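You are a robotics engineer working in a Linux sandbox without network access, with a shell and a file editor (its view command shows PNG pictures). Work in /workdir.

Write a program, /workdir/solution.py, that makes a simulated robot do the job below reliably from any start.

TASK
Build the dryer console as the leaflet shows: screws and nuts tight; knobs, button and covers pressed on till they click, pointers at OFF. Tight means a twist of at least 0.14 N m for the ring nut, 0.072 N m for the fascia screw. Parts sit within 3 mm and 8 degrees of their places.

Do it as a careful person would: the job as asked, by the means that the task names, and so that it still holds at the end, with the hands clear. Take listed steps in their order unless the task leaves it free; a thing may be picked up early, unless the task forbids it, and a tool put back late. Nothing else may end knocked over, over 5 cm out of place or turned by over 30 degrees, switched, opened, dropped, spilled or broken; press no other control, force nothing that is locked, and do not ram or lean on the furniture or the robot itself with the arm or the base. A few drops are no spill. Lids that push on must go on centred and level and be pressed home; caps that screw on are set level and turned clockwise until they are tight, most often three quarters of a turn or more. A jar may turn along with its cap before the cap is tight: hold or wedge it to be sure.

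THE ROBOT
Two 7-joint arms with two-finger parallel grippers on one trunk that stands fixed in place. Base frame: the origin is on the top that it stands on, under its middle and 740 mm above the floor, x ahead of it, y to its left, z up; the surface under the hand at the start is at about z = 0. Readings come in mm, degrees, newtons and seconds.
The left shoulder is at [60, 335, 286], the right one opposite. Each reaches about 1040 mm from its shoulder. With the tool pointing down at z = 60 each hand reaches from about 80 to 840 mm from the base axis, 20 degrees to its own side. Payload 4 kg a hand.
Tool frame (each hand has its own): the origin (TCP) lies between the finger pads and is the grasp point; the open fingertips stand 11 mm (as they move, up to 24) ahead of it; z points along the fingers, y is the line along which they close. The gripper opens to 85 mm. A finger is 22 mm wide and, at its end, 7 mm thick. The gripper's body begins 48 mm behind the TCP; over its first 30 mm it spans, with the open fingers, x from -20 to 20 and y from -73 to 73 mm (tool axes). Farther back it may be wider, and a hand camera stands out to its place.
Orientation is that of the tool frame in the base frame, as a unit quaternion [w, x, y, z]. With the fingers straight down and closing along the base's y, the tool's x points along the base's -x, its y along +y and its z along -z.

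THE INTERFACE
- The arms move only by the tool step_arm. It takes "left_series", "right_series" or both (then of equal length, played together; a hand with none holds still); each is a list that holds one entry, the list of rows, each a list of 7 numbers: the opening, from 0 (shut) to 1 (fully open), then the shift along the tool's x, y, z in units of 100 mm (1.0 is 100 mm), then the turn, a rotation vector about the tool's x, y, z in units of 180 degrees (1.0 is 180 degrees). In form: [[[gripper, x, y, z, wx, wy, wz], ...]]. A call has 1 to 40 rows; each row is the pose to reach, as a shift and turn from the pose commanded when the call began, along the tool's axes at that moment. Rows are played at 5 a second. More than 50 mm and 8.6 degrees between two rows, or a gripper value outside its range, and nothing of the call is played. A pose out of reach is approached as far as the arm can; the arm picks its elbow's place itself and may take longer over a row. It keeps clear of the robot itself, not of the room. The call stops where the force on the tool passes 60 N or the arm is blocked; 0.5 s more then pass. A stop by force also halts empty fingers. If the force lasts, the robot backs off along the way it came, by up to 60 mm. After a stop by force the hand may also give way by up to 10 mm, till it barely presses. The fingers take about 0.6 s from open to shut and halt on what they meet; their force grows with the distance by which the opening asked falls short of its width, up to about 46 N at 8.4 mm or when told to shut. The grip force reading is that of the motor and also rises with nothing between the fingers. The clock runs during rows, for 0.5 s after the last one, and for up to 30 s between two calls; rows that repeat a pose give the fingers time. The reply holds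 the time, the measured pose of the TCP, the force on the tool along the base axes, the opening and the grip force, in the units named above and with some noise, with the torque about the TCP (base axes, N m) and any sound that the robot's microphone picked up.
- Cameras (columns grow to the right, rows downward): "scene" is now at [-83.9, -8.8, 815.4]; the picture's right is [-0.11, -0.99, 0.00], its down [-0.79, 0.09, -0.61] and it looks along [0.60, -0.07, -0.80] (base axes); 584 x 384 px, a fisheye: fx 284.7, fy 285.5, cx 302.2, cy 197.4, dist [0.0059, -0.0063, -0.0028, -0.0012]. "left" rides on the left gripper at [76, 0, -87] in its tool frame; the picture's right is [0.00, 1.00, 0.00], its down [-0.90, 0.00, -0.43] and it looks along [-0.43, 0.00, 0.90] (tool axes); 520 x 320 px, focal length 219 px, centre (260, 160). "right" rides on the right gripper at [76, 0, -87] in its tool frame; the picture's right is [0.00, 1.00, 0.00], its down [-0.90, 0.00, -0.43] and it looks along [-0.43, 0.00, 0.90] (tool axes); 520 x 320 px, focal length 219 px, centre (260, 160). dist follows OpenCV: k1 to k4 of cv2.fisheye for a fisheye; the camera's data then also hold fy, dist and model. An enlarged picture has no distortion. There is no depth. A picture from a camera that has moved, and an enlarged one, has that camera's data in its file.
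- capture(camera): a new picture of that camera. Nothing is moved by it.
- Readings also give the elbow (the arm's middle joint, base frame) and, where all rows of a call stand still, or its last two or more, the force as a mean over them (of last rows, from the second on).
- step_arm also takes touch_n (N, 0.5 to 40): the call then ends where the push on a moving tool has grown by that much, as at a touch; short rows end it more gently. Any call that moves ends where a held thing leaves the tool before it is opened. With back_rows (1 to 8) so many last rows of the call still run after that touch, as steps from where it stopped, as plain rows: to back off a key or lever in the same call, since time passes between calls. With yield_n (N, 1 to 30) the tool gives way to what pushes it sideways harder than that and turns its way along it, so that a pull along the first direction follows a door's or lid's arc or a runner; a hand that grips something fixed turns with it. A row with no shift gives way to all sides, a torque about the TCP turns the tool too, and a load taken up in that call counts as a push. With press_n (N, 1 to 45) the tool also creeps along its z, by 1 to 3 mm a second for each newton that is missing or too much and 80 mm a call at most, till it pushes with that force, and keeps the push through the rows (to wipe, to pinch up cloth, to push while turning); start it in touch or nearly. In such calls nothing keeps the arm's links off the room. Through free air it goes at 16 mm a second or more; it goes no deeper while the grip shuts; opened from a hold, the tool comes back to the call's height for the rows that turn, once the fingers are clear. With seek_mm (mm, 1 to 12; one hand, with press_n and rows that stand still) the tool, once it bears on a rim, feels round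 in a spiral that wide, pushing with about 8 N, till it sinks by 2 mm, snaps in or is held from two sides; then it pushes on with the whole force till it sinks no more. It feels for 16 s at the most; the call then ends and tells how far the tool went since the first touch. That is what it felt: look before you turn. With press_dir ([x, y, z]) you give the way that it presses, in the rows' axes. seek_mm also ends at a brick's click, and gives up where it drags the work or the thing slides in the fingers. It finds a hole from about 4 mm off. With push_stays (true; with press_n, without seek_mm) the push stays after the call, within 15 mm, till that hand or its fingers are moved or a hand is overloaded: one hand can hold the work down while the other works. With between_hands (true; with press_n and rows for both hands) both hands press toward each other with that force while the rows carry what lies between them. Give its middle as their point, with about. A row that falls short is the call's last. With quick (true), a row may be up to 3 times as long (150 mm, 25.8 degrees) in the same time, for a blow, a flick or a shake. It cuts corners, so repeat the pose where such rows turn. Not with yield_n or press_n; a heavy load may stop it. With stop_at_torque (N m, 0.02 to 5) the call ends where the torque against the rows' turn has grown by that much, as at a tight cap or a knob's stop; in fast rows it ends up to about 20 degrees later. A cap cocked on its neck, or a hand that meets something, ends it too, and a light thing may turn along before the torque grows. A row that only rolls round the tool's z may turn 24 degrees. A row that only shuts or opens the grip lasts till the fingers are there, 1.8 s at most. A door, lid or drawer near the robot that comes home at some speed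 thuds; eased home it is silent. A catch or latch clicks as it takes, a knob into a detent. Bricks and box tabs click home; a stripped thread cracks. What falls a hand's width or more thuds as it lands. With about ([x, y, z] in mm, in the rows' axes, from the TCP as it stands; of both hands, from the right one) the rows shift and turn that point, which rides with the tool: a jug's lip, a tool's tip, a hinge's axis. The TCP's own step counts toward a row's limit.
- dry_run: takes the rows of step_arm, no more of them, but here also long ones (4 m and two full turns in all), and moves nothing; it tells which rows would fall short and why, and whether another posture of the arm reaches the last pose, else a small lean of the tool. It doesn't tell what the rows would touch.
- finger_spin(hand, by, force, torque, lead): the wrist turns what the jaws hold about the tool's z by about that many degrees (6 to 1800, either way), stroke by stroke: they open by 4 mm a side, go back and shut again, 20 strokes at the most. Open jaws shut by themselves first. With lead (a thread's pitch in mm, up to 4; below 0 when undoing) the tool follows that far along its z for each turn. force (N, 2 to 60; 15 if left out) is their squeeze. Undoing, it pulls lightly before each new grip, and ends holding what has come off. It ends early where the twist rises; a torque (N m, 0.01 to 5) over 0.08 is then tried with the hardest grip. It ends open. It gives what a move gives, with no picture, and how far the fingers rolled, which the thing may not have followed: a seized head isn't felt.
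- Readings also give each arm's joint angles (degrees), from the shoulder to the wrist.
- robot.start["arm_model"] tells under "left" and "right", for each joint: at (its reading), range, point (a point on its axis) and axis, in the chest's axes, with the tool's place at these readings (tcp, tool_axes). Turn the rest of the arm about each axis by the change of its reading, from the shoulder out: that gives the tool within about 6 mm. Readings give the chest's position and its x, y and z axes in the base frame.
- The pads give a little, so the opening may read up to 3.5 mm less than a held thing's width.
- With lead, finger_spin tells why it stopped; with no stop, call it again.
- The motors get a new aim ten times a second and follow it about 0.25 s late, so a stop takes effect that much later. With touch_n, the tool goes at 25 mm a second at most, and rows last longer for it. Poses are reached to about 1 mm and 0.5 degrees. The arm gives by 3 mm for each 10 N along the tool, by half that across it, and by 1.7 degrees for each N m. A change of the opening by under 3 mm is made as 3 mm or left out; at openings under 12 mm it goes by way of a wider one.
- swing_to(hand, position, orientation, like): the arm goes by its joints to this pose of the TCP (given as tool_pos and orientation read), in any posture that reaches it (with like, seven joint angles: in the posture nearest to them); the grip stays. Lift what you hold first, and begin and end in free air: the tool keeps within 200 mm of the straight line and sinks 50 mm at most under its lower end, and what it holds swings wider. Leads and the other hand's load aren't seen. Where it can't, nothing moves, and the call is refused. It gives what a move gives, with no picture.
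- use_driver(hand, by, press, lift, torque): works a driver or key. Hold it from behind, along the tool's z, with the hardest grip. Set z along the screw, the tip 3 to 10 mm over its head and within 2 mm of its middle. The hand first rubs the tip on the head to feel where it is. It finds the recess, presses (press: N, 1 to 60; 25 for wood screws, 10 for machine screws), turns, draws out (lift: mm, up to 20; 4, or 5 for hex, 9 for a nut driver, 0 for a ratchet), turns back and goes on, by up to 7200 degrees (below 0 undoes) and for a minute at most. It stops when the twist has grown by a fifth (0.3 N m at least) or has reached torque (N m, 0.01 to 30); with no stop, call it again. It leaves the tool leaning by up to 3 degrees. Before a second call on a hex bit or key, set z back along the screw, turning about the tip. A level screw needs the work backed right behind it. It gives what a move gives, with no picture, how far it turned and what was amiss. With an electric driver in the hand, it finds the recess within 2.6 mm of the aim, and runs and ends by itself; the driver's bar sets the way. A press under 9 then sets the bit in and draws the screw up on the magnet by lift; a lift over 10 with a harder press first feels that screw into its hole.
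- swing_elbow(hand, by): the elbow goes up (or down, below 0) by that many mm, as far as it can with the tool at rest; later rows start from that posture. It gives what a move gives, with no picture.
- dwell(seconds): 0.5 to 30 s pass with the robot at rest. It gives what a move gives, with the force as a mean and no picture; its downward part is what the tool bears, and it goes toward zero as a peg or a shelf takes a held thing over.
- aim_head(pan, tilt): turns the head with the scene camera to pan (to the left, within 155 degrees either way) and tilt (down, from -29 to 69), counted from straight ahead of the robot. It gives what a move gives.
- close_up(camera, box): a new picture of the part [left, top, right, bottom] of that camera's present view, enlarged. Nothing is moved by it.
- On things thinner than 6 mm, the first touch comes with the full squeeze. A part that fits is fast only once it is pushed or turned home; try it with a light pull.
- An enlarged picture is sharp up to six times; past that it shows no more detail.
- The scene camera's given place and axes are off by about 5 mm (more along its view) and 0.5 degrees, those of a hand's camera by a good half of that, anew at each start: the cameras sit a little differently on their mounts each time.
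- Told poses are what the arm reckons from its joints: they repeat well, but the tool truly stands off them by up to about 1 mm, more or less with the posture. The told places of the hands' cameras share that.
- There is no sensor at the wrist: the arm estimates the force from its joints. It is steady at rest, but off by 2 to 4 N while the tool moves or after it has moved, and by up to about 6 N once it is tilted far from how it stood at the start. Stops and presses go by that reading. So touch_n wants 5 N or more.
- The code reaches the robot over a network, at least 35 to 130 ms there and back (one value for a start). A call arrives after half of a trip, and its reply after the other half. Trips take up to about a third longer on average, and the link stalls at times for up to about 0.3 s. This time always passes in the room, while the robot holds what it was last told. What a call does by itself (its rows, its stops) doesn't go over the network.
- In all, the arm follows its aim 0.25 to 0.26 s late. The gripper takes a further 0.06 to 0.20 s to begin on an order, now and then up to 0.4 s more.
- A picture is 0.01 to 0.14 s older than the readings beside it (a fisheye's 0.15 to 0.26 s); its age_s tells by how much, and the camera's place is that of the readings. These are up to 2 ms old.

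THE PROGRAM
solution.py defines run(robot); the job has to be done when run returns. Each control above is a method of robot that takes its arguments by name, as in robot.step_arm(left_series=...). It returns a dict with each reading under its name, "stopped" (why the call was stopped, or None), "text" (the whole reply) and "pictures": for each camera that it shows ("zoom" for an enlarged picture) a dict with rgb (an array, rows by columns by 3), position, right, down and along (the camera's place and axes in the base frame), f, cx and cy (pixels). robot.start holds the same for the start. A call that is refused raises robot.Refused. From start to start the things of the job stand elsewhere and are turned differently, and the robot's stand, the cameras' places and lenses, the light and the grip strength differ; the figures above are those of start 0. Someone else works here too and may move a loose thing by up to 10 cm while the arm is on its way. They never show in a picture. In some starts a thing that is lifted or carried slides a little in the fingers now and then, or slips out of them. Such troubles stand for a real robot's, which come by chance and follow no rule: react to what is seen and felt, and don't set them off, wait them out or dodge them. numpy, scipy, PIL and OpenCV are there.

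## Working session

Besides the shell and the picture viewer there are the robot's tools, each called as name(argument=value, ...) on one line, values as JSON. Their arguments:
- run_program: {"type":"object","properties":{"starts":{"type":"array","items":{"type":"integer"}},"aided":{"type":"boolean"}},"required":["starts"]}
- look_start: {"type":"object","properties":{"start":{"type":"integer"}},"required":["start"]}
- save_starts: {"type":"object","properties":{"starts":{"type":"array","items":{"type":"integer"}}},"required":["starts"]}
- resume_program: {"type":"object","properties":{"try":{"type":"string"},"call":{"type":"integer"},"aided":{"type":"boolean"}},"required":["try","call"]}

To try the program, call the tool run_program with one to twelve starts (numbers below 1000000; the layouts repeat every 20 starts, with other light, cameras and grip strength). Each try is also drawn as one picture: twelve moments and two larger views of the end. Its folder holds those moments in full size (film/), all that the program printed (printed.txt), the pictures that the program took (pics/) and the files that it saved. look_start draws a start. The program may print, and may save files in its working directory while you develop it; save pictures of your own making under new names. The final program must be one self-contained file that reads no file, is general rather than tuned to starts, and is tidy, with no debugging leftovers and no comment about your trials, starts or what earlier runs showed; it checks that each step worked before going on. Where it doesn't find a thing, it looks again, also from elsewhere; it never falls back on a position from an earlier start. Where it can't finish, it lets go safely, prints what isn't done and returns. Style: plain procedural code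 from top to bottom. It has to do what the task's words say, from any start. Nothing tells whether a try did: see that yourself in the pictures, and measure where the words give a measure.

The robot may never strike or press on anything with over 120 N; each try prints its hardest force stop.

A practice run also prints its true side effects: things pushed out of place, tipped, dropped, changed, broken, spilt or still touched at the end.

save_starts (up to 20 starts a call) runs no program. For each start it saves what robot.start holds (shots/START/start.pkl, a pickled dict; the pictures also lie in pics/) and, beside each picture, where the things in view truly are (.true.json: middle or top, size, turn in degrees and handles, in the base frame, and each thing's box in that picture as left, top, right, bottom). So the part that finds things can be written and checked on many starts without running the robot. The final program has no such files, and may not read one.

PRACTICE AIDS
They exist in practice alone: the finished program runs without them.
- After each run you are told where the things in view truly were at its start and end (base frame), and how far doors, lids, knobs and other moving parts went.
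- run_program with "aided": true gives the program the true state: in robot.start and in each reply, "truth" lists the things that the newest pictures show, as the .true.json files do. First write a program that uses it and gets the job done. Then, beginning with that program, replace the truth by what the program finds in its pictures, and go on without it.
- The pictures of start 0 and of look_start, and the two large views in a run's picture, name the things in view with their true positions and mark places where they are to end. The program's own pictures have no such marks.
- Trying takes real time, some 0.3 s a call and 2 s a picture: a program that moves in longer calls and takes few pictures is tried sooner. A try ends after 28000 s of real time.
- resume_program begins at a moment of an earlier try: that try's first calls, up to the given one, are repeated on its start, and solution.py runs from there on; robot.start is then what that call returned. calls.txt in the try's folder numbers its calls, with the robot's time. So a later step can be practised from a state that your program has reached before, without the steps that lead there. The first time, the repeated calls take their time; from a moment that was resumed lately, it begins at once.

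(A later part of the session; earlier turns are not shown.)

```bash
cd /workdir && ls && wc -l src/*.py && cat build.sh && cat src/a_geom.py src/b_shapes.py
```

```text
__pycache__
build.sh
lib.py
old
pics
runs
shots
solution.py
src
start0
tools
view
   97 src/a_geom.py
  184 src/b_shapes.py
  110 src/c_motion.py
  255 src/d_vision.py
  168 src/e_search.py
  108 src/f_world.py
  135 src/g_travel.py
  247 src/h_handle.py
   69 src/i_job.py
  109 src/z_dev.py
 1482 total
#!/bin/bash
cd /workdir/src; cat [a-r]_*.py > ../lib.py; cat ../lib.py "$@" > ../solution.py; python3 -m py_compile ../solution.py
"""Builds the dryer console as its leaflet shows.

Lengths are in mm, angles in degrees, forces in N. A pose is a 4 x 4 matrix. Every part has its origin
in the middle of its foot; its x runs along the console toward the start button, its y toward OFF.
"""
from itertools import product

import cv2
import numpy as np
from scipy.spatial.transform import Rotation

HANDS = ("left", "right")
SIDE = {"left": 1, "right": -1}
SHOULDER = {"left": np.array([60., 335., 286.]), "right": np.array([60., -335., 286.])}
UPPER_ARM, FOREARM, WRIST_TO_TCP = 420.8, 314.4, 309.5
DOWN = np.diag([-1., 1., -1., 1.])

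READINGS = {}   # the newest readings of the robot
GRIP = {}       # the opening last asked of each hand
MOUNT = {}      # each hand camera's pose in its tool frame: as told, and as measured
PLACE = {}      # where the housing, the trays and the leaflet were last seen
LOOSE = []      # the loose parts that have been seen: name, pose and match of each
LOST = []       # places where a part went missing and that haven't been searched since
WANTED = {}     # how many parts of each name are still to be fitted
RANDOM = np.random.default_rng(0)


class Mishap(Exception):
    """An attempt went wrong; another may do better."""


class Trouble(Exception):
    """A step can't be done."""


# ---------------------------------------------------------------- poses

def shift(x=0., y=0., z=0.):
    pose = np.eye(4)
    pose[:3, 3] = x, y, z
    return pose


def turn(x=0., y=0., z=0.):
    pose = np.eye(4)
    pose[:3, :3] = Rotation.from_rotvec([x, y, z], degrees=True).as_matrix()
    return pose


def inverse(pose):
    return np.linalg.inv(pose)


def carry(pose, points):
    return np.asarray(points, float) @ pose[:3, :3].T + pose[:3, 3]


def as_vector(pose):
    return np.r_[pose[:3, 3], Rotation.from_matrix(pose[:3, :3]).as_rotvec(degrees=True)]


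def as_pose(vector):
    return shift(*vector[:3]) @ turn(*vector[3:])


def wrap(angle, period=360.):
    return (angle + period / 2) % period - period / 2


def bearing(vector):
    return np.degrees(np.arctan2(vector[1], vector[0]))


def yaw_of(pose):
    return bearing(pose[:3, 0])


def tilt_of(pose):
    return np.degrees(np.arccos(np.clip(pose[2, 2], -1, 1)))


def angle_between(a, b):
    return np.linalg.norm(as_vector(inverse(a) @ b)[3:])


def upright(point, yaw):
    return shift(*point) @ turn(z=yaw)


def apart(a, b):
    return np.linalg.norm(a[:2, 3] - b[:2, 3])


def raised(pose, by):
    return shift(z=by) @ pose


# ---------------------------------------------------------------- shapes
# An edge is a row of points with their directions. Blocks and drums hide what lies behind them.

def line(a, b, step=2.5, margin=1.2):
    a, b = np.array(a, float), np.array(b, float)
    length = np.linalg.norm(b - a)
    along = np.linspace(margin, length - margin, max(2, int(length / step)))
    return np.c_[a + np.outer(along, b - a) / length, np.tile((b - a) / length, (len(along), 1))]


def frame(hx, hy, z, x=0., y=0., step=2.5, margin=1.2):
    corners = [(x - hx, y - hy, z), (x + hx, y - hy, z), (x + hx, y + hy, z), (x - hx, y + hy, z)]
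    return np.vstack([line(corners[i - 1], corners[i], step, margin) for i in range(4)])


def ring(r, z, x=0., y=0., step=2.):
    a = np.linspace(0, 2 * np.pi, max(12, int(2 * np.pi * r / step)), endpoint=False)
    return np.c_[x + r * np.cos(a), y + r * np.sin(a), z + 0 * a, -np.sin(a), np.cos(a), 0 * a]


def cage(hx, hy, z0, z1):
    posts = [line((x, y, z0), (x, y, z1), 4.) for x in (-hx, hx) for y in (-hy, hy)]
    return np.vstack([frame(hx, hy, z0, step=4.), frame(hx, hy, z1)] + posts)


def make_shape(edges, blocks=(), drums=(), face=0., period=360., size=20., colour=None, dabs=(), tilt=.3):
    """face: height of the edges that it is searched by; period: the turn after which they look the same;
    dabs: points that have its colour; tilt: how far it may lean where it lies."""
    cell = float(np.clip(size / 19, 1., 4.))
    play = [max(cell, 1.5), max(cell, 1.5), 1.5 + tilt / 2, tilt, tilt, np.degrees(cell / size) if period else .01]
    return dict(edges=np.vstack(edges), blocks=list(blocks), drums=list(drums), face=face, period=period, rest=np.eye(4),
                size=size, colour=colour, dabs=np.array(dabs, float).reshape(-1, 3), cell=cell, play=play)


def solid(blocks):
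    return dict(blocks=blocks, drums=[], rest=np.eye(4))


def dabs_round(r, z):
    return ring(r, z, step=9.)[:, :3]


def tip_length(width):
    """How far the fingertips stand ahead of the TCP at this opening."""
    return np.sqrt(57.15 ** 2 - (width / 2 - 5.9) ** 2) - 32.75


def gripper_blocks(width):
    half, tip = width / 2, tip_length(width)
    blocks = [(-38, 38, -42, 42, -160, -62), (-20, 20, -74, 74, -80, -46)]
    for x, inner, outer, back, front in ((11.8, half - .3, half + 7.3, tip - 40, tip),
                                         (11.8, half + 5, half + 17, tip - 45, tip - 8),
                                         (16, half, half + 28, tip - 70, tip - 35),
                                         (20.5, min(half, 6 + half / 2), half + 24, -62, tip - 48)):
        blocks += [(-x, x, inner, outer, back, front), (-x, x, -outer, -inner, back, front)]
    return blocks


def hand_points(width):
    """Points on the outside of the fingers, the gripper, its camera and the wrist, in the tool frame."""
    half, tip = width / 2, tip_length(width)
    cuts = [(6.5, 0, 7, 0), (9.6, 0, 7, 1.5), (11, 0, 7, 5), (11, 0, 7, 14), (11, 0, 7, 26), (7.5, 7, 11.5, 6),
            (7.5, 7, 14, 13), (7.5, 7, 14, 26), (14, 0, 32, 43)]
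    points = [frame(hx, (outer - inner) / 2, tip - back, 0, side * (half + (inner + outer) / 2), 4., 0.)
              for hx, inner, outer, back in cuts for side in (-1, 1)]
    boxes = [(18, 64 + half / 4, -65, 0), (12, 22, -85, -40), (12, 22, -122, -40), (17, 20, -85, 85), (27, 45, -140, 65)]
    points += [frame(*box, step=15., margin=0.) for box in boxes] + [ring(44, z, step=20.) for z in range(-100, -350, -60)]
    return np.vstack(points)[:, :3]


def finger_shape(width):
    """The outline that the two fingertips show to the hand's camera, in the tool frame."""
    tip, edges = tip_length(width), []
    for side in (-1, 1):
        inner, outer = side * width / 2, side * (width / 2 + 6.5)
        edges += [line((10.27, inner, tip - 2.4), (10.27, outer, tip - 2.4), .3),
                  line((11, outer, tip - 4), (11, outer, tip - 14), .8),
                  line((6, inner, tip), (-6, inner, tip), 1.), line((-11, inner, tip - 4), (-11, inner, tip - 31), 1.5)]
        a = np.radians(np.linspace(100, 170, 6))
        edges.append(np.c_[5 * np.cos(a) - 6, inner + 0 * a, tip - 5 + 5 * np.sin(a), -np.sin(a), 0 * a, np.cos(a)])
    return make_shape(edges)


SEAT_X = {"timer switch": -155.2, "heat switch": -82., "signal switch": -8.8,
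          "buzzer": 48.2, "time display": 108.1, "start switch": 168.1}
ROTARY = ("timer switch", "heat switch", "signal switch")
TAB_Y = dict.fromkeys(ROTARY, 20.5) | {"time display": 17.5}
KEYED = (*TAB_Y, "housing", "fascia", "control knob")
SCREW_X = 212.
TRAYS = {"left": "knob tray", "right": "switch tray"}
WORK_AREA = np.array([(150., -850.), (850., 480.)])
TRAY_Z, FLOOR_Z, RIM_Z, FASCIA_Z, REST_Z = 4., 5., 33., 38., 16.
SCREW_HEAD = 12.2                                   # from a screw's tip to the middle of its head
LYING_SCREW = shift(z=4.65) @ turn(y=-76) @ shift(z=-SCREW_HEAD)    # its head over the origin, its tip toward x
BOARD = shift(z=5) @ turn(x=60)                     # the leaflet's board, from the left end of its foot


def housing_shape():
    edges = [frame(229.8, 35.7, RIM_Z, step=4.), frame(198.2, 26.3, RIM_Z, step=4.)]
    edges += [line((-230, y, 3.8), (230, y, 3.8), 8.) for y in (-47.8, 47.8)]
    edges += [ring(2.78, RIM_Z, x, step=1.) for x in (-SCREW_X, SCREW_X)]
    edges += [ring(r, 13.4, SEAT_X["buzzer"], step=3.) for r in (11.34, 14.6)]
    pockets = [(name, 17.25, 17.25) for name in ROTARY] + [("time display", 22.3, 14.25), ("start switch", 11.3, 11.3)]
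    for name, hx, hy in pockets:
        edges += [frame(hx + wall, hy + wall, z, SEAT_X[name], step=3., margin=2.) for wall, z in ((0, 13.2), (3.3, 13.4))]
    edges += [frame(13.15, 13.15, 3.9, SEAT_X[name], step=3.) for name in ROTARY]
    walls = [(-230, 230, 26.2, 35.8, 0, RIM_Z), (-230, 230, -35.8, -26.2, 0, RIM_Z),
             (198.1, 230, -35.8, 35.8, 0, RIM_Z), (-230, -198.1, -35.8, 35.8, 0, RIM_Z), (-230, 230, -48, 48, 0, 3.8)]
    return make_shape(edges, walls, face=RIM_Z, period=180., size=235., colour="dark",
                      dabs=[(x, y, RIM_Z) for x in range(-220, 221, 20) for y in (-31, 31)])


def fascia_shape():
    edges = [frame(222, 29, 5, step=4.), frame(18, 10, 5, SEAT_X["time display"]), ring(5, 5, SEAT_X["start switch"], step=1.5)]
    edges += [ring(6.7, 5, SEAT_X[name], step=1.5) for name in ROTARY] + [ring(3, 5, x, step=1.) for x in (-SCREW_X, SCREW_X)]
    return make_shape(edges, [(-222, 222, -29, 29, 0, 5)], face=5., period=180., size=225., colour="cream",
                      dabs=[(x, y, 5) for x in range(-210, 211, 20) for y in (-15, 15)])


def switch_shape(colour):
    edges = [cage(16.7, 16.7, .25, 27.9), ring(5.9, 42), ring(2.2, 56), frame(6.2, 3, 16.2, y=19.8)]
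    return make_shape(edges, [(-16.9, 16.9, -16.9, 16.9, 0, 28), (-6.3, 6.3, 16, 23, 4, 16.3)],
                      [(0, 0, 6, 28, 42), (0, 0, 3, 43, 55.3)], 27.9, 90., 26., colour, dabs_round(13, 28))


def cover_shape():
    edges = [frame(17.65, 39.65, 22)] + [line((x, -36, 12), (x, 36, 12), 5.) for x in (-17.65, 17.65)]
    edges += [line((-17.65, y, 0), (17.65, y, 0), 4.) for y in (-39.65, 39.65)]
    edges += [line((x, y, 0), (x, y, 22), 4.) for x in (-17.65, 17.65) for y in (-39.65, 39.65)]
    blocks = [(-17.8, 17.8, -39.8, 39.8, 12, 22), (-17.8, 17.8, 36.7, 39.8, 0, 22), (-17.8, 17.8, -39.8, -36.7, 0, 22)]
    return make_shape(edges, blocks, [], 22., 180., 45., "dark", [(x, y, 22) for x in (-10, 10) for y in range(-30, 31, 15)], 4.)


def tray_shape(hx, hy, z):
    edges = [frame(hx - d, hy - d, z, step=6., margin=14.) for d in (0., 2.6)]
    rims = [(-hx, hx, y - 2, y + 2, 0, z) for y in (2 - hy, hy - 2)] + [(x - 2, x + 2, -hy, hy, 0, z) for x in (2 - hx, hx - 2)]
    return make_shape(edges, rims, [], z, 180., 190.) | dict(extent=(hx, hy))


SHAPES = {
    "housing": housing_shape(),
    "fascia": fascia_shape(),
    "timer switch": switch_shape("white"),
    "heat switch": switch_shape("blue"),
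    "signal switch": switch_shape("green"),
    "buzzer": make_shape([ring(10.95, .2), ring(10.95, 25), ring(2, 26)], [], [(0, 0, 11, 0, 25)],
                         25., 0., 12., "orange", dabs_round(7, 26)),
    "time display": make_shape([cage(21.8, 13.7, .25, 27.8), frame(16.05, 7.05, 33.1, step=1.5)],
                               [(-21.9, 21.9, -13.9, 13.9, 0, 27.9), (-17.4, 17.4, -9.2, 9.2, 28, 33), (-6.3, 6.3, 13, 20, 4, 16.3)],
                               [], 30.5, 180., 27., "dark", [(x, y, 28) for x in (-20, -10, 0, 10, 20) for y in (-11.5, 11.5)]),
    "start switch": make_shape([cage(10.8, 10.8, .25, 27.8), ring(3.6, 43)], [(-10.9, 10.9, -10.9, 10.9, 0, 27.9)],
                               [(0, 0, 4, 28, 42.5)], 27.8, 90., 16., "red", dabs_round(8, 28)),
    "end cover": cover_shape(),
    "ring nut": make_shape([ring(10.6, 0), ring(10.6, 8.1), ring(6.8, 8.1)], [], [(0, 0, 10.6, 0, 8.1)],
                           8., 0., 12., "grey", dabs_round(8.7, 8)),
    "control knob": make_shape([ring(17.8, 0), ring(17.8, 7.9), ring(15.7, 23.7), ring(13.9, 25.9)], [],
                               [(0, 0, 17.8, 0, 7.9), (0, 0, 15.6, 7.9, 23.7), (0, 0, 13.9, 23.7, 25.9)],
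                               24., 0., 19., "dark", dabs_round(10, 26)),
    "start button": make_shape([ring(10.9, 0), ring(10.9, 11.3), ring(9.4, 12.9)], [], [(0, 0, 10.9, 0, 11.3), (0, 0, 9.4, 11.3, 12.9)],
                               12., 0., 12., "green", dabs_round(6, 13)),
    "fascia screw": make_shape([ring(r, z, step=1.) for r, z in ((1.6, 0), (4.45, 10.7), (4.45, 13.7), (3.5, 14.8))], [],
                               [(0, 0, 2.4, 1.3, 10.7), (0, 0, 4.45, 10.7, 13.7), (0, 0, 3.5, 13.7, 14.8)], 14., 0., 10., "grey"),
    "post": make_shape([ring(7.75, 0), ring(7.75, 13.5), ring(2.6, 13.5, step=1.)], [], [(0, 0, 7.75, 0, 13.5)], 13.5, 0., 9.),
    "knob tray": tray_shape(93, 163, 17.5),
    "switch tray": tray_shape(89, 164, 12.),
    "leaflet": make_shape([frame(210, 148.5, 0, -210, 148.5, 5.)], [(-420, 0, 0, 297, -170, 0)], size=400.) | dict(rest=BOARD),
}

# How each part is handled. width: between the pads; tips: the height at which the fingertips grasp it; yaws: of the
# hand on it; asides: how far off the pads' middle it may be held; mouth and stop: its heights over its seat where it
# meets the seat's mouth and where it comes to a stop.
ALL_ROUND, ASIDES = range(0, 360, 15), (0, 3, -3, 7, -7)
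HANDLING = {name: dict(zip(("width", "tips", "yaws", "asides", "mouth", "stop"), row), base=np.eye(4)) for name, *row in (
    *((name, 33.9, 15., (90, 270), ASIDES, 8.5, 0.) for name in ROTARY),
    ("buzzer", 21.8, 13., ALL_ROUND, ASIDES, 8.5, 0.),
    ("time display", 43.9, 15., (90, 270), ASIDES, 8.5, 0.),
    ("start switch", 21.8, 16., (0, 90, 180, 270), ASIDES, 8.5, 0.),
    ("fascia", 58., .7, (0, 180), ASIDES, 15., 0.),
    ("fascia screw", 8.7, 7., ALL_ROUND, ASIDES, 10.5, 5.5),
    ("ring nut", 21.2, 1., ALL_ROUND, ASIDES, 9., 4.5),
    ("start button", 21.6, 4., ALL_ROUND, ASIDES, 7.5, 3.),
    ("control knob", 31.9, 12., ALL_ROUND, ASIDES, 21., 3.),
    ("end cover", 36., 13., (90, 270), (0, 14, -14, 24, -24), 7., 3.4))}
SCREW_ON_ITS_SIDE = HANDLING["fascia screw"] | dict(tips=1., yaws=(0, 180), asides=(7.5, 5, 9, 0, -7), base=inverse(LYING_SCREW))
```

```bash
cd /workdir && cat src/c_motion.py src/d_vision.py
```

```text
# ---------------------------------------------------------------- moving the arms

def note(reply):
    READINGS.update({key: value for key, value in reply.items() if key.startswith(HANDS)})
    return reply


def tool(hand):
    w, x, y, z = READINGS[hand + "_orientation"]
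    pose = shift(*READINGS[hand + "_tool_pos"])
    pose[:3, :3] = Rotation.from_quat([x, y, z, w]).as_matrix()
    return pose


def opening(hand):
    return READINGS[hand + "_grip_width"]


def azimuth(hand, point):
    return bearing(np.asarray(point)[:2] - SHOULDER[hand][:2])


def hand_pose(point, yaw, lean=(0., 0.)):
    """Fingers down; at yaw 180 the camera is on the far side. lean is a level rotation vector."""
    return shift(*point) @ turn(*lean) @ turn(z=yaw) @ DOWN


def hand_terms(hand, pose):
    """Point, yaw and lean of a pose, the yaw counted so that no move passes the wrist's end stop."""
    axis = np.cross([0, 0, -1.], pose[:3, 2])
    lean = axis[:2] / max(np.linalg.norm(axis), 1e-9) * tilt_of(pose @ DOWN)
    yaw = yaw_of(turn(*-lean) @ pose @ DOWN)
    ahead = azimuth(hand, carry(pose, [0, 0, -WRIST_TO_TCP]))
    return np.r_[pose[:3, 3], ahead + (yaw - ahead) % 360, lean]


def awkwardness(hand, pose):
    """How far the wrist is rolled from the middle of its range."""
    return abs(wrap(hand_terms(hand, pose)[3] - azimuth(hand, pose[:3, 3]) - 180))


def in_reach(hand, pose):
    """Whether the arm reaches a pose with its elbow up."""
    span = carry(pose, [0, 0, -WRIST_TO_TCP]) - SHOULDER[hand]
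    length = np.linalg.norm(span)
    if not 255 < length < 722:
        return False
    along = span / length
    up = np.array([0, 0, 1.]) - along[2] * along
    back = (length ** 2 + FOREARM ** 2 - UPPER_ARM ** 2) / (2 * length)
    forearm = (back * along - np.sqrt(FOREARM ** 2 - back ** 2) * up / np.linalg.norm(up)) / FOREARM
    return np.degrees(np.arccos(np.clip(forearm @ pose[:3, 2], -1, 1))) < 113


def play(robot, hand, poses, grips=None, **options):
    """Plays poses that are given in the tool's present frame."""
    grips = grips or [GRIP[hand]] * len(poses)
    GRIP[hand] = grips[-1]
    rows = [[grip / 85] + (as_vector(pose) / [100, 100, 100, 180, 180, 180]).tolist() for grip, pose in zip(grips, poses)]
    reply = note(robot.step_arm(**{hand + "_series": [rows]}, **options))
    if "left the tool" in (reply["stopped"] or ""):
        raise Mishap("it slipped from the fingers")
    return reply


def path_through(hand, poses, step=45., swing=8.):
    """Straight lines from the first pose through the others, as hand terms at most step mm and swing degrees apart."""
    here, path = hand_terms(hand, poses[0]), []
    roll, wrist = here[3] - azimuth(hand, here) - 180, -SIDE[hand] * READINGS[hand + "_joint angles"][6]
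    if abs(roll) > 130 and roll * wrist < 0:
        here[3] -= 360 * np.sign(roll)
    for pose in poses[1:]:
        way = hand_terms(hand, pose) - here
        if abs(wrap(way[3])) < 35:
            way[3] = wrap(way[3])
        count = int(max(np.linalg.norm(way[:3]) / step, (abs(way[3]) + np.linalg.norm(way[4:])) / swing)) + 1
        path += [here + way * (i + 1) / count for i in range(count)]
        here = here + way
    return path


def move(robot, hand, *goals, grip=None, step=45., rest=0, **options):
    """Goes through the goals in straight lines."""
    if grip is not None:
        GRIP[hand] = float(np.clip(grip, 0, 85))
    path = path_through(hand, [tool(hand), *goals], step)
    path += path[-1:] * rest
    while True:
        count, back = 1, inverse(tool(hand))
        while count < min(40, len(path)) and abs(path[count][3] - path[0][3]) < 140:
            count += 1
        reply = play(robot, hand, [back @ hand_pose(t[:3], t[3], t[4:]) for t in path[:count]], **options)
        path = path[count:]
        if not path or reply["stopped"] or "out of reach" in reply["text"]:
            return reply


def set_grip(robot, hand, width, rows=1):
    GRIP[hand] = float(np.clip(width, 0, 85))
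    play(robot, hand, [np.eye(4)] * rows)
    return opening(hand)


def unfold(robot, hand, pose):
    """Brings the arm to a pose with its elbow up and its wrist in the middle of its range."""
    like = [float(-SIDE[hand] * azimuth(hand, pose[:3, 3])), 30., 0., 60., 0., 90., 0.]
    x, y, z, w = Rotation.from_matrix(pose[:3, :3]).as_quat().tolist()
    return note(robot.swing_to(hand=hand, position=pose[:3, 3].tolist(), orientation=[w, x, y, z], like=like))


# ---------------------------------------------------------------- pictures

def camera_pose(picture):
    u, _, v = np.linalg.svd(np.c_[picture["right"], picture["down"], picture["along"]])
    pose = shift(*picture["position"])
    pose[:3, :3] = u @ v
    return pose


def make_view(picture, hand):
    """A picture with the measured pose of its camera; covers lists what stands in the way."""
    pose = camera_pose(picture) @ inverse(MOUNT[hand]["told"])
    return dict(rgb=picture["rgb"], f=picture["f"], centre=np.array([picture["cx"], picture["cy"]]), tool=pose,
                camera=pose @ MOUNT[hand]["true"], covers=[(pose, solid(gripper_blocks(opening(hand))))],
                image=cv2.GaussianBlur(np.sqrt(picture["rgb"].astype(np.float32) + 6) * 16, (0, 0), .8), fields={})


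def snap(robot, hand, target, zoom):
    """A picture from a hand's camera, enlarged round a point in the room."""
    point = carry(inverse(tool(hand) @ MOUNT[hand]["true"]), target)
    size, half = MOUNT[hand]["size"], MOUNT[hand]["size"] / 2 / zoom
    middle = np.clip(point[:2] / max(point[2], 1) * MOUNT[hand]["f"] + size / 2, half, size - half)
    reply = robot.close_up(camera=hand, box=np.r_[middle - half, middle + half].round().tolist())
    return make_view(reply["pictures"]["zoom"], hand)


def panorama(robot, hand):
    """The camera's whole view at twice its size: four enlarged quarters, each given the whole view's exposure."""
    whole = robot.capture(camera=hand)["pictures"][hand]["rgb"].astype(np.float32)
    w, h = (MOUNT[hand]["size"] / 2).astype(int).tolist()
    rgb, tiles = np.zeros((4 * h, 4 * w, 3), np.uint8), []
    for x, y in ((0, 0), (w, 0), (0, h), (w, h)):
        tiles.append(robot.close_up(camera=hand, box=[x, y, x + w, y + h])["pictures"]["zoom"])
        small, quarter = cv2.resize(tiles[-1]["rgb"], (w, h), interpolation=cv2.INTER_AREA), whole[y:y + h, x:x + w]
        unclipped = np.maximum(small, quarter).max(2) <= max(240, np.percentile(np.maximum(small, quarter), 30))
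        gain = np.median((quarter[unclipped] + 1) / (small[unclipped] + 1.), axis=0)
        rgb[2 * y:2 * y + 2 * h, 2 * x:2 * x + 2 * w] = np.clip(tiles[-1]["rgb"] * gain, 0, 255)
    return make_view(dict(tiles[0], rgb=rgb), hand)


def project(view, points):
    seen = carry(inverse(view["camera"]), points)
    return seen[..., :2] / np.maximum(seen[..., 2:], 1) * view["f"] + view["centre"]


def sample(image, pixels, kind=cv2.INTER_LINEAR):
    return cv2.remap(image, (pixels - .5).astype(np.float32), None, kind)


def scale_at(view, pose):
    """Pixels for each mm."""
    return view["f"] / max(carry(inverse(view["camera"]), pose[:3, 3])[2], 60)


def hidden(points, eye, shape, inset=.4):
    ray = eye - points
    ray[abs(ray) < 1e-9] = 1e-9
    result = np.zeros(len(points), bool)
    for block in shape["blocks"]:
        a, b = (np.array(block[0::2]) + inset - points) / ray, (np.array(block[1::2]) - inset - points) / ray
        result |= np.maximum(np.minimum(a, b).max(1), 0) < np.minimum(np.maximum(a, b).min(1), 1)
    for x, y, r, z0, z1 in shape["drums"]:
        span = np.sort(np.clip((np.array([z0 + inset, z1 - inset]) - points[:, 2:]) / ray[:, 2:], 0, 1))
        offset = points[:, :2] - [x, y]
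        nearest = np.clip(-(offset * ray[:, :2]).sum(1) / (ray[:, :2] ** 2).sum(1), span[:, 0], span[:, 1])
        result |= (span[:, 1] > span[:, 0]) & (np.linalg.norm(offset + nearest[:, None] * ray[:, :2], axis=1) < r - inset)
    return result


def in_sight(view, points, border=5):
    pixels = project(view, points)
    result = (pixels > border).all(1) & (pixels < np.array(view["rgb"].shape[1::-1]) - border).all(1)
    for pose, shape in view["covers"]:
        back = inverse(pose @ shape["rest"])
        result &= ~hidden(carry(back, points), carry(back, view["camera"][:3, 3]), shape, -.3)
    return result


def outline(shape, eye):
    """The edges of a shape that face an eye, with the flanks of its drums."""
    edges = [shape["edges"]]
    for x, y, r, z0, z1 in shape["drums"]:
        spread = np.arccos(min(r / np.hypot(eye[0] - x, eye[1] - y), 1.))
        for a in np.arctan2(eye[1] - y, eye[0] - x) + np.array([-spread, spread]):
            foot = np.array([x + r * np.cos(a), y + r * np.sin(a), 0])
            edges.append(line(foot + [0, 0, z0], foot + [0, 0, z1], min(2., r / 3), .6))
    edges = np.vstack(edges)
    return edges[~hidden(edges[:, :3], eye, shape)]


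def visible_edges(view, shape, pose):
    """Points of the shape that the view shows, with their pixels and the edges' normals there."""
    edges = outline(shape, carry(inverse(pose @ shape["rest"]), view["camera"][:3, 3]))
    edges = np.c_[carry(shape["rest"], edges[:, :3]), edges[:, 3:] @ shape["rest"][:3, :3].T]
    edges = edges[in_sight(view, carry(pose, edges[:, :3]))]
    pixels = project(view, carry(pose, edges[:, :3]))
    along = project(view, carry(pose, edges[:, :3] + .1 * edges[:, 3:])) - pixels
    along /= np.linalg.norm(along, axis=1, keepdims=True) + 1e-12
    return edges[:, :3], pixels, along[:, ::-1] * [-1, 1]


def doubled(normals):
    return np.stack([normals[..., 0] ** 2 - normals[..., 1] ** 2, 2 * normals[..., 0] * normals[..., 1]], -1)


def edge_field(image):
    """Thin edges, each pixel a vector of up to unit length at twice the angle of the edge's normal."""
    gx, gy = (cv2.Sobel(image, cv2.CV_32F, *order, scale=1 / 8) for order in ((1, 0), (0, 1)))
    field = np.dstack([(gx * gx - gy * gy).sum(2), 2 * (gx * gy).sum(2)])
    power = np.linalg.norm(field, axis=2) + 1e-6
    angle = np.arctan2(field[..., 1], field[..., 0]) / 2
    grid, normal = np.dstack(np.indices(power.shape)[::-1]) + .5, np.dstack([np.cos(angle), np.sin(angle)])
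    crest = (power >= sample(power, grid + normal)) & (power > sample(power, grid - normal))
    return field * (crest * np.clip((np.sqrt(power) - 1.5) / 4, 0, 1) / power)[..., None].astype(np.float32)


def spread(field, blur):
    return cv2.GaussianBlur(field, (0, 0), blur) * np.float32(2.5 * blur)


def field_of(view, blur):
    fields = view["fields"]
    if 0 not in fields:
        fields[0] = edge_field(view["image"])
    if blur not in fields:
        fields[blur] = spread(fields[0], blur)
    return fields[blur]


# ---------------------------------------------------------------- fitting shapes to pictures

def match(view, shape, pose):
    """The share of a shape's visible edges that the picture bears out, 0 to 1; those across the others must agree too."""
    _, pixels, normals = visible_edges(view, shape, pose)
    if len(pixels) < 15:
        return 0.
    blur = float(np.clip(np.round(.4 * scale_at(view, pose), 1), 1., 2.))
    directions = doubled(normals)
    agreement = np.clip((sample(field_of(view, blur), pixels[None])[0] * directions).sum(1), 0, 1)
    alike = directions[::4] @ directions.T
    across = agreement[alike[(alike > .9).sum(1).argmax()] < .5]
    return float(min(agreement.mean(), 1.7 * across.sum() / max(len(across), 6)))


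def explore(sights, pose, sigma, count=900, blurs=(1., .6, .4)):
    """The best of many poses that are drawn round the given one, sigma being their spread."""
    best, width = np.zeros(6), np.array(sigma, float)
    for blur_mm in blurs:
        trials = best + np.vstack([np.zeros(6), RANDOM.normal(size=(count, 6)) * width])
        turns = Rotation.from_rotvec(trials[:, 3:], degrees=True).as_matrix()
        score = -.002 * ((trials / sigma) ** 2).sum(1)
        for view, shape in sights:
            points, _, normals = visible_edges(view, shape, pose @ as_pose(best))
            if len(points) < 15:
                continue
            chosen = RANDOM.permutation(len(points))[:250]
            pixels = project(view, carry(pose, points[chosen] @ turns.transpose(0, 2, 1) + trials[:, None, :3]))
            blur = float(max(1., np.round(blur_mm * scale_at(view, pose @ shift(*points.mean(0))))))
            agreement = (sample(field_of(view, blur), pixels) * doubled(normals[chosen])).sum(2)
            score += np.clip(agreement, -.3, 1).mean(1) / len(sights)
        best, width, count = trials[score.argmax()], width * .35, 900
    return pose @ as_pose(best)


def nearest_edges(view, pixels, normals, reach):
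    """How far along each normal the picture has an edge, and how sure that is."""
    steps = np.arange(-np.ceil(reach) - 1, np.ceil(reach) + 1.1, .5)
    across = pixels[:, None] + steps[:, None] * normals[:, None]
    profile = sum(sample(view["image"], across + side * normals[:, None, ::-1] * [1, -1], cv2.INTER_CUBIC)
                  for side in (-1.5, 0, 1.5)) / 3
    slope = np.linalg.norm(profile[:, 2:] - profile[:, :-2], axis=2)
    before, here, after = slope[:, :-2], slope[:, 1:-1], slope[:, 2:]
    peaks = here * ((here >= after) & (here > before))
    index = np.arange(len(pixels)), (np.sqrt(peaks) * np.exp(-(steps[2:-2] / reach) ** 2)).argmax(1)
    bend = np.minimum(before[index] - 2 * here[index] + after[index], -1e-6)
    return steps[2:-2][index[1]] + np.clip(.25 * (before - after)[index] / bend, -.5, .5), np.clip((peaks[index] - 2) / 6, 0, 1)


def refine(sights, pose, prior, sigma, reaches=(1.2, .8, .5, .5), noise=.3):
    """Least squares on the edges of (view, shape) pairs, with a pull toward the prior pose."""
    nudges = [as_pose(.01 * row) for row in np.eye(6)]
    for reach in reaches:
        slopes, errors, weights, limits = [np.zeros((0, 6))], [[]], [[]], [[]]
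        for view, shape in sights:
            points, pixels, normals = visible_edges(view, shape, pose)
            if len(points) < 8:
                continue
            scale = scale_at(view, pose @ shift(*points.mean(0)))
            reach_px = max(reach * scale, 1.5)
            offsets, sure = nearest_edges(view, pixels, normals, reach_px)
            moved = [((project(view, carry(pose @ nudge, points)) - pixels) * normals).sum(1) for nudge in nudges]
            slopes.append(np.transpose(moved) / .01 / scale)
            errors.append(offsets / scale)
            weights.append(sure / noise ** 2)
            limits.append(np.full(len(points), .35 * reach_px / scale))
        slopes, errors, weights, limits = map(np.concatenate, (slopes, errors, weights, limits))
        pull, drift, change = np.array(sigma, float) ** -2, as_vector(inverse(prior) @ pose), np.zeros(6)
        for _ in range(6):
            trust = weights / (1 + ((errors - slopes @ change) / limits) ** 2)
            change = np.linalg.solve(slopes.T @ (slopes * trust[:, None]) + np.diag(pull), slopes.T @ (trust * errors) - pull * drift)
        pose = pose @ as_pose(change)
    return pose


def fit(view, shape, prior, sigma, axes=None):
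    """The pose of a shape that stands near the prior one, and how well it matches; sigma is along and about the axes."""
    axes = prior if axes is None else axes
    offset = inverse(axes) @ prior
    sights = [(view, shape | dict(rest=offset @ shape["rest"]))]
    blurs = (1., .6, .4) if max(sigma[:3]) < 3.5 else (2.5, 1.5, 1., .6, .4)
    pose = refine(sights, explore(sights, axes, sigma, 300 * len(blurs), blurs), axes, sigma)
    return pose @ offset, match(*sights[0], pose)


def match_of(result):
    return result[1]


def finger_sight(robot, hand, width, zoom):
    """A picture of the fingertips, and their outline in the frame of the camera as it is told."""
    width = set_grip(robot, hand, width, 2) if abs(width - opening(hand)) > 1 else opening(hand)
    view = snap(robot, hand, carry(tool(hand), [0, 0, tip_length(width) - 8]), zoom)
    view.update(camera=np.eye(4), covers=[])
    edges, back = finger_shape(width)["edges"], inverse(MOUNT[hand]["told"])
    return view, make_shape([np.c_[carry(back, edges[:, :3]), edges[:, 3:] @ back[:3, :3].T]])


def fit_fingers(sights):
    """The error in a camera's mounting, and how well the fingers' outline then matches."""
    results = []
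    for depth in (-7, 0, 7):
        error = explore(sights, shift(z=depth), [2.5, 2.5, 3.5, .01, .01, .01], 6000, (.5, .3, .2))
        error = refine(sights, error, np.eye(4), [2, 2, 4, .3, .3, .3], (.6, .5, .3, .2, .2), .1)
        results.append((error, min(match(view, shape, error) for view, shape in sights)))
    return max(results, key=match_of)


def mount_as_told(robot, hand):
    picture = robot.start["pictures"][hand]
    told = inverse(tool(hand)) @ camera_pose(picture)
    told[:3, :3] = (turn(y=-25.5) @ turn(z=90))[:3, :3]
    MOUNT[hand] = dict(told=told, true=told, f=picture["f"], size=np.array(picture["rgb"].shape[1::-1], float))


def calibrate(robot, hand):
    """Measures how the camera sits on its hand, from the outline of the hand's own fingers."""
    for attempt in range(4):
        error, quality = fit_fingers([finger_sight(robot, hand, 85, 2.6), finger_sight(robot, hand, 30, 5.)])
        if quality > .55:
            MOUNT[hand]["true"] = MOUNT[hand]["told"] @ inverse(error)
            return
        move(robot, hand, shift(x=40) @ tool(hand) @ turn(z=20))
    raise Trouble(f"the {hand} camera doesn't show its fingers")
```

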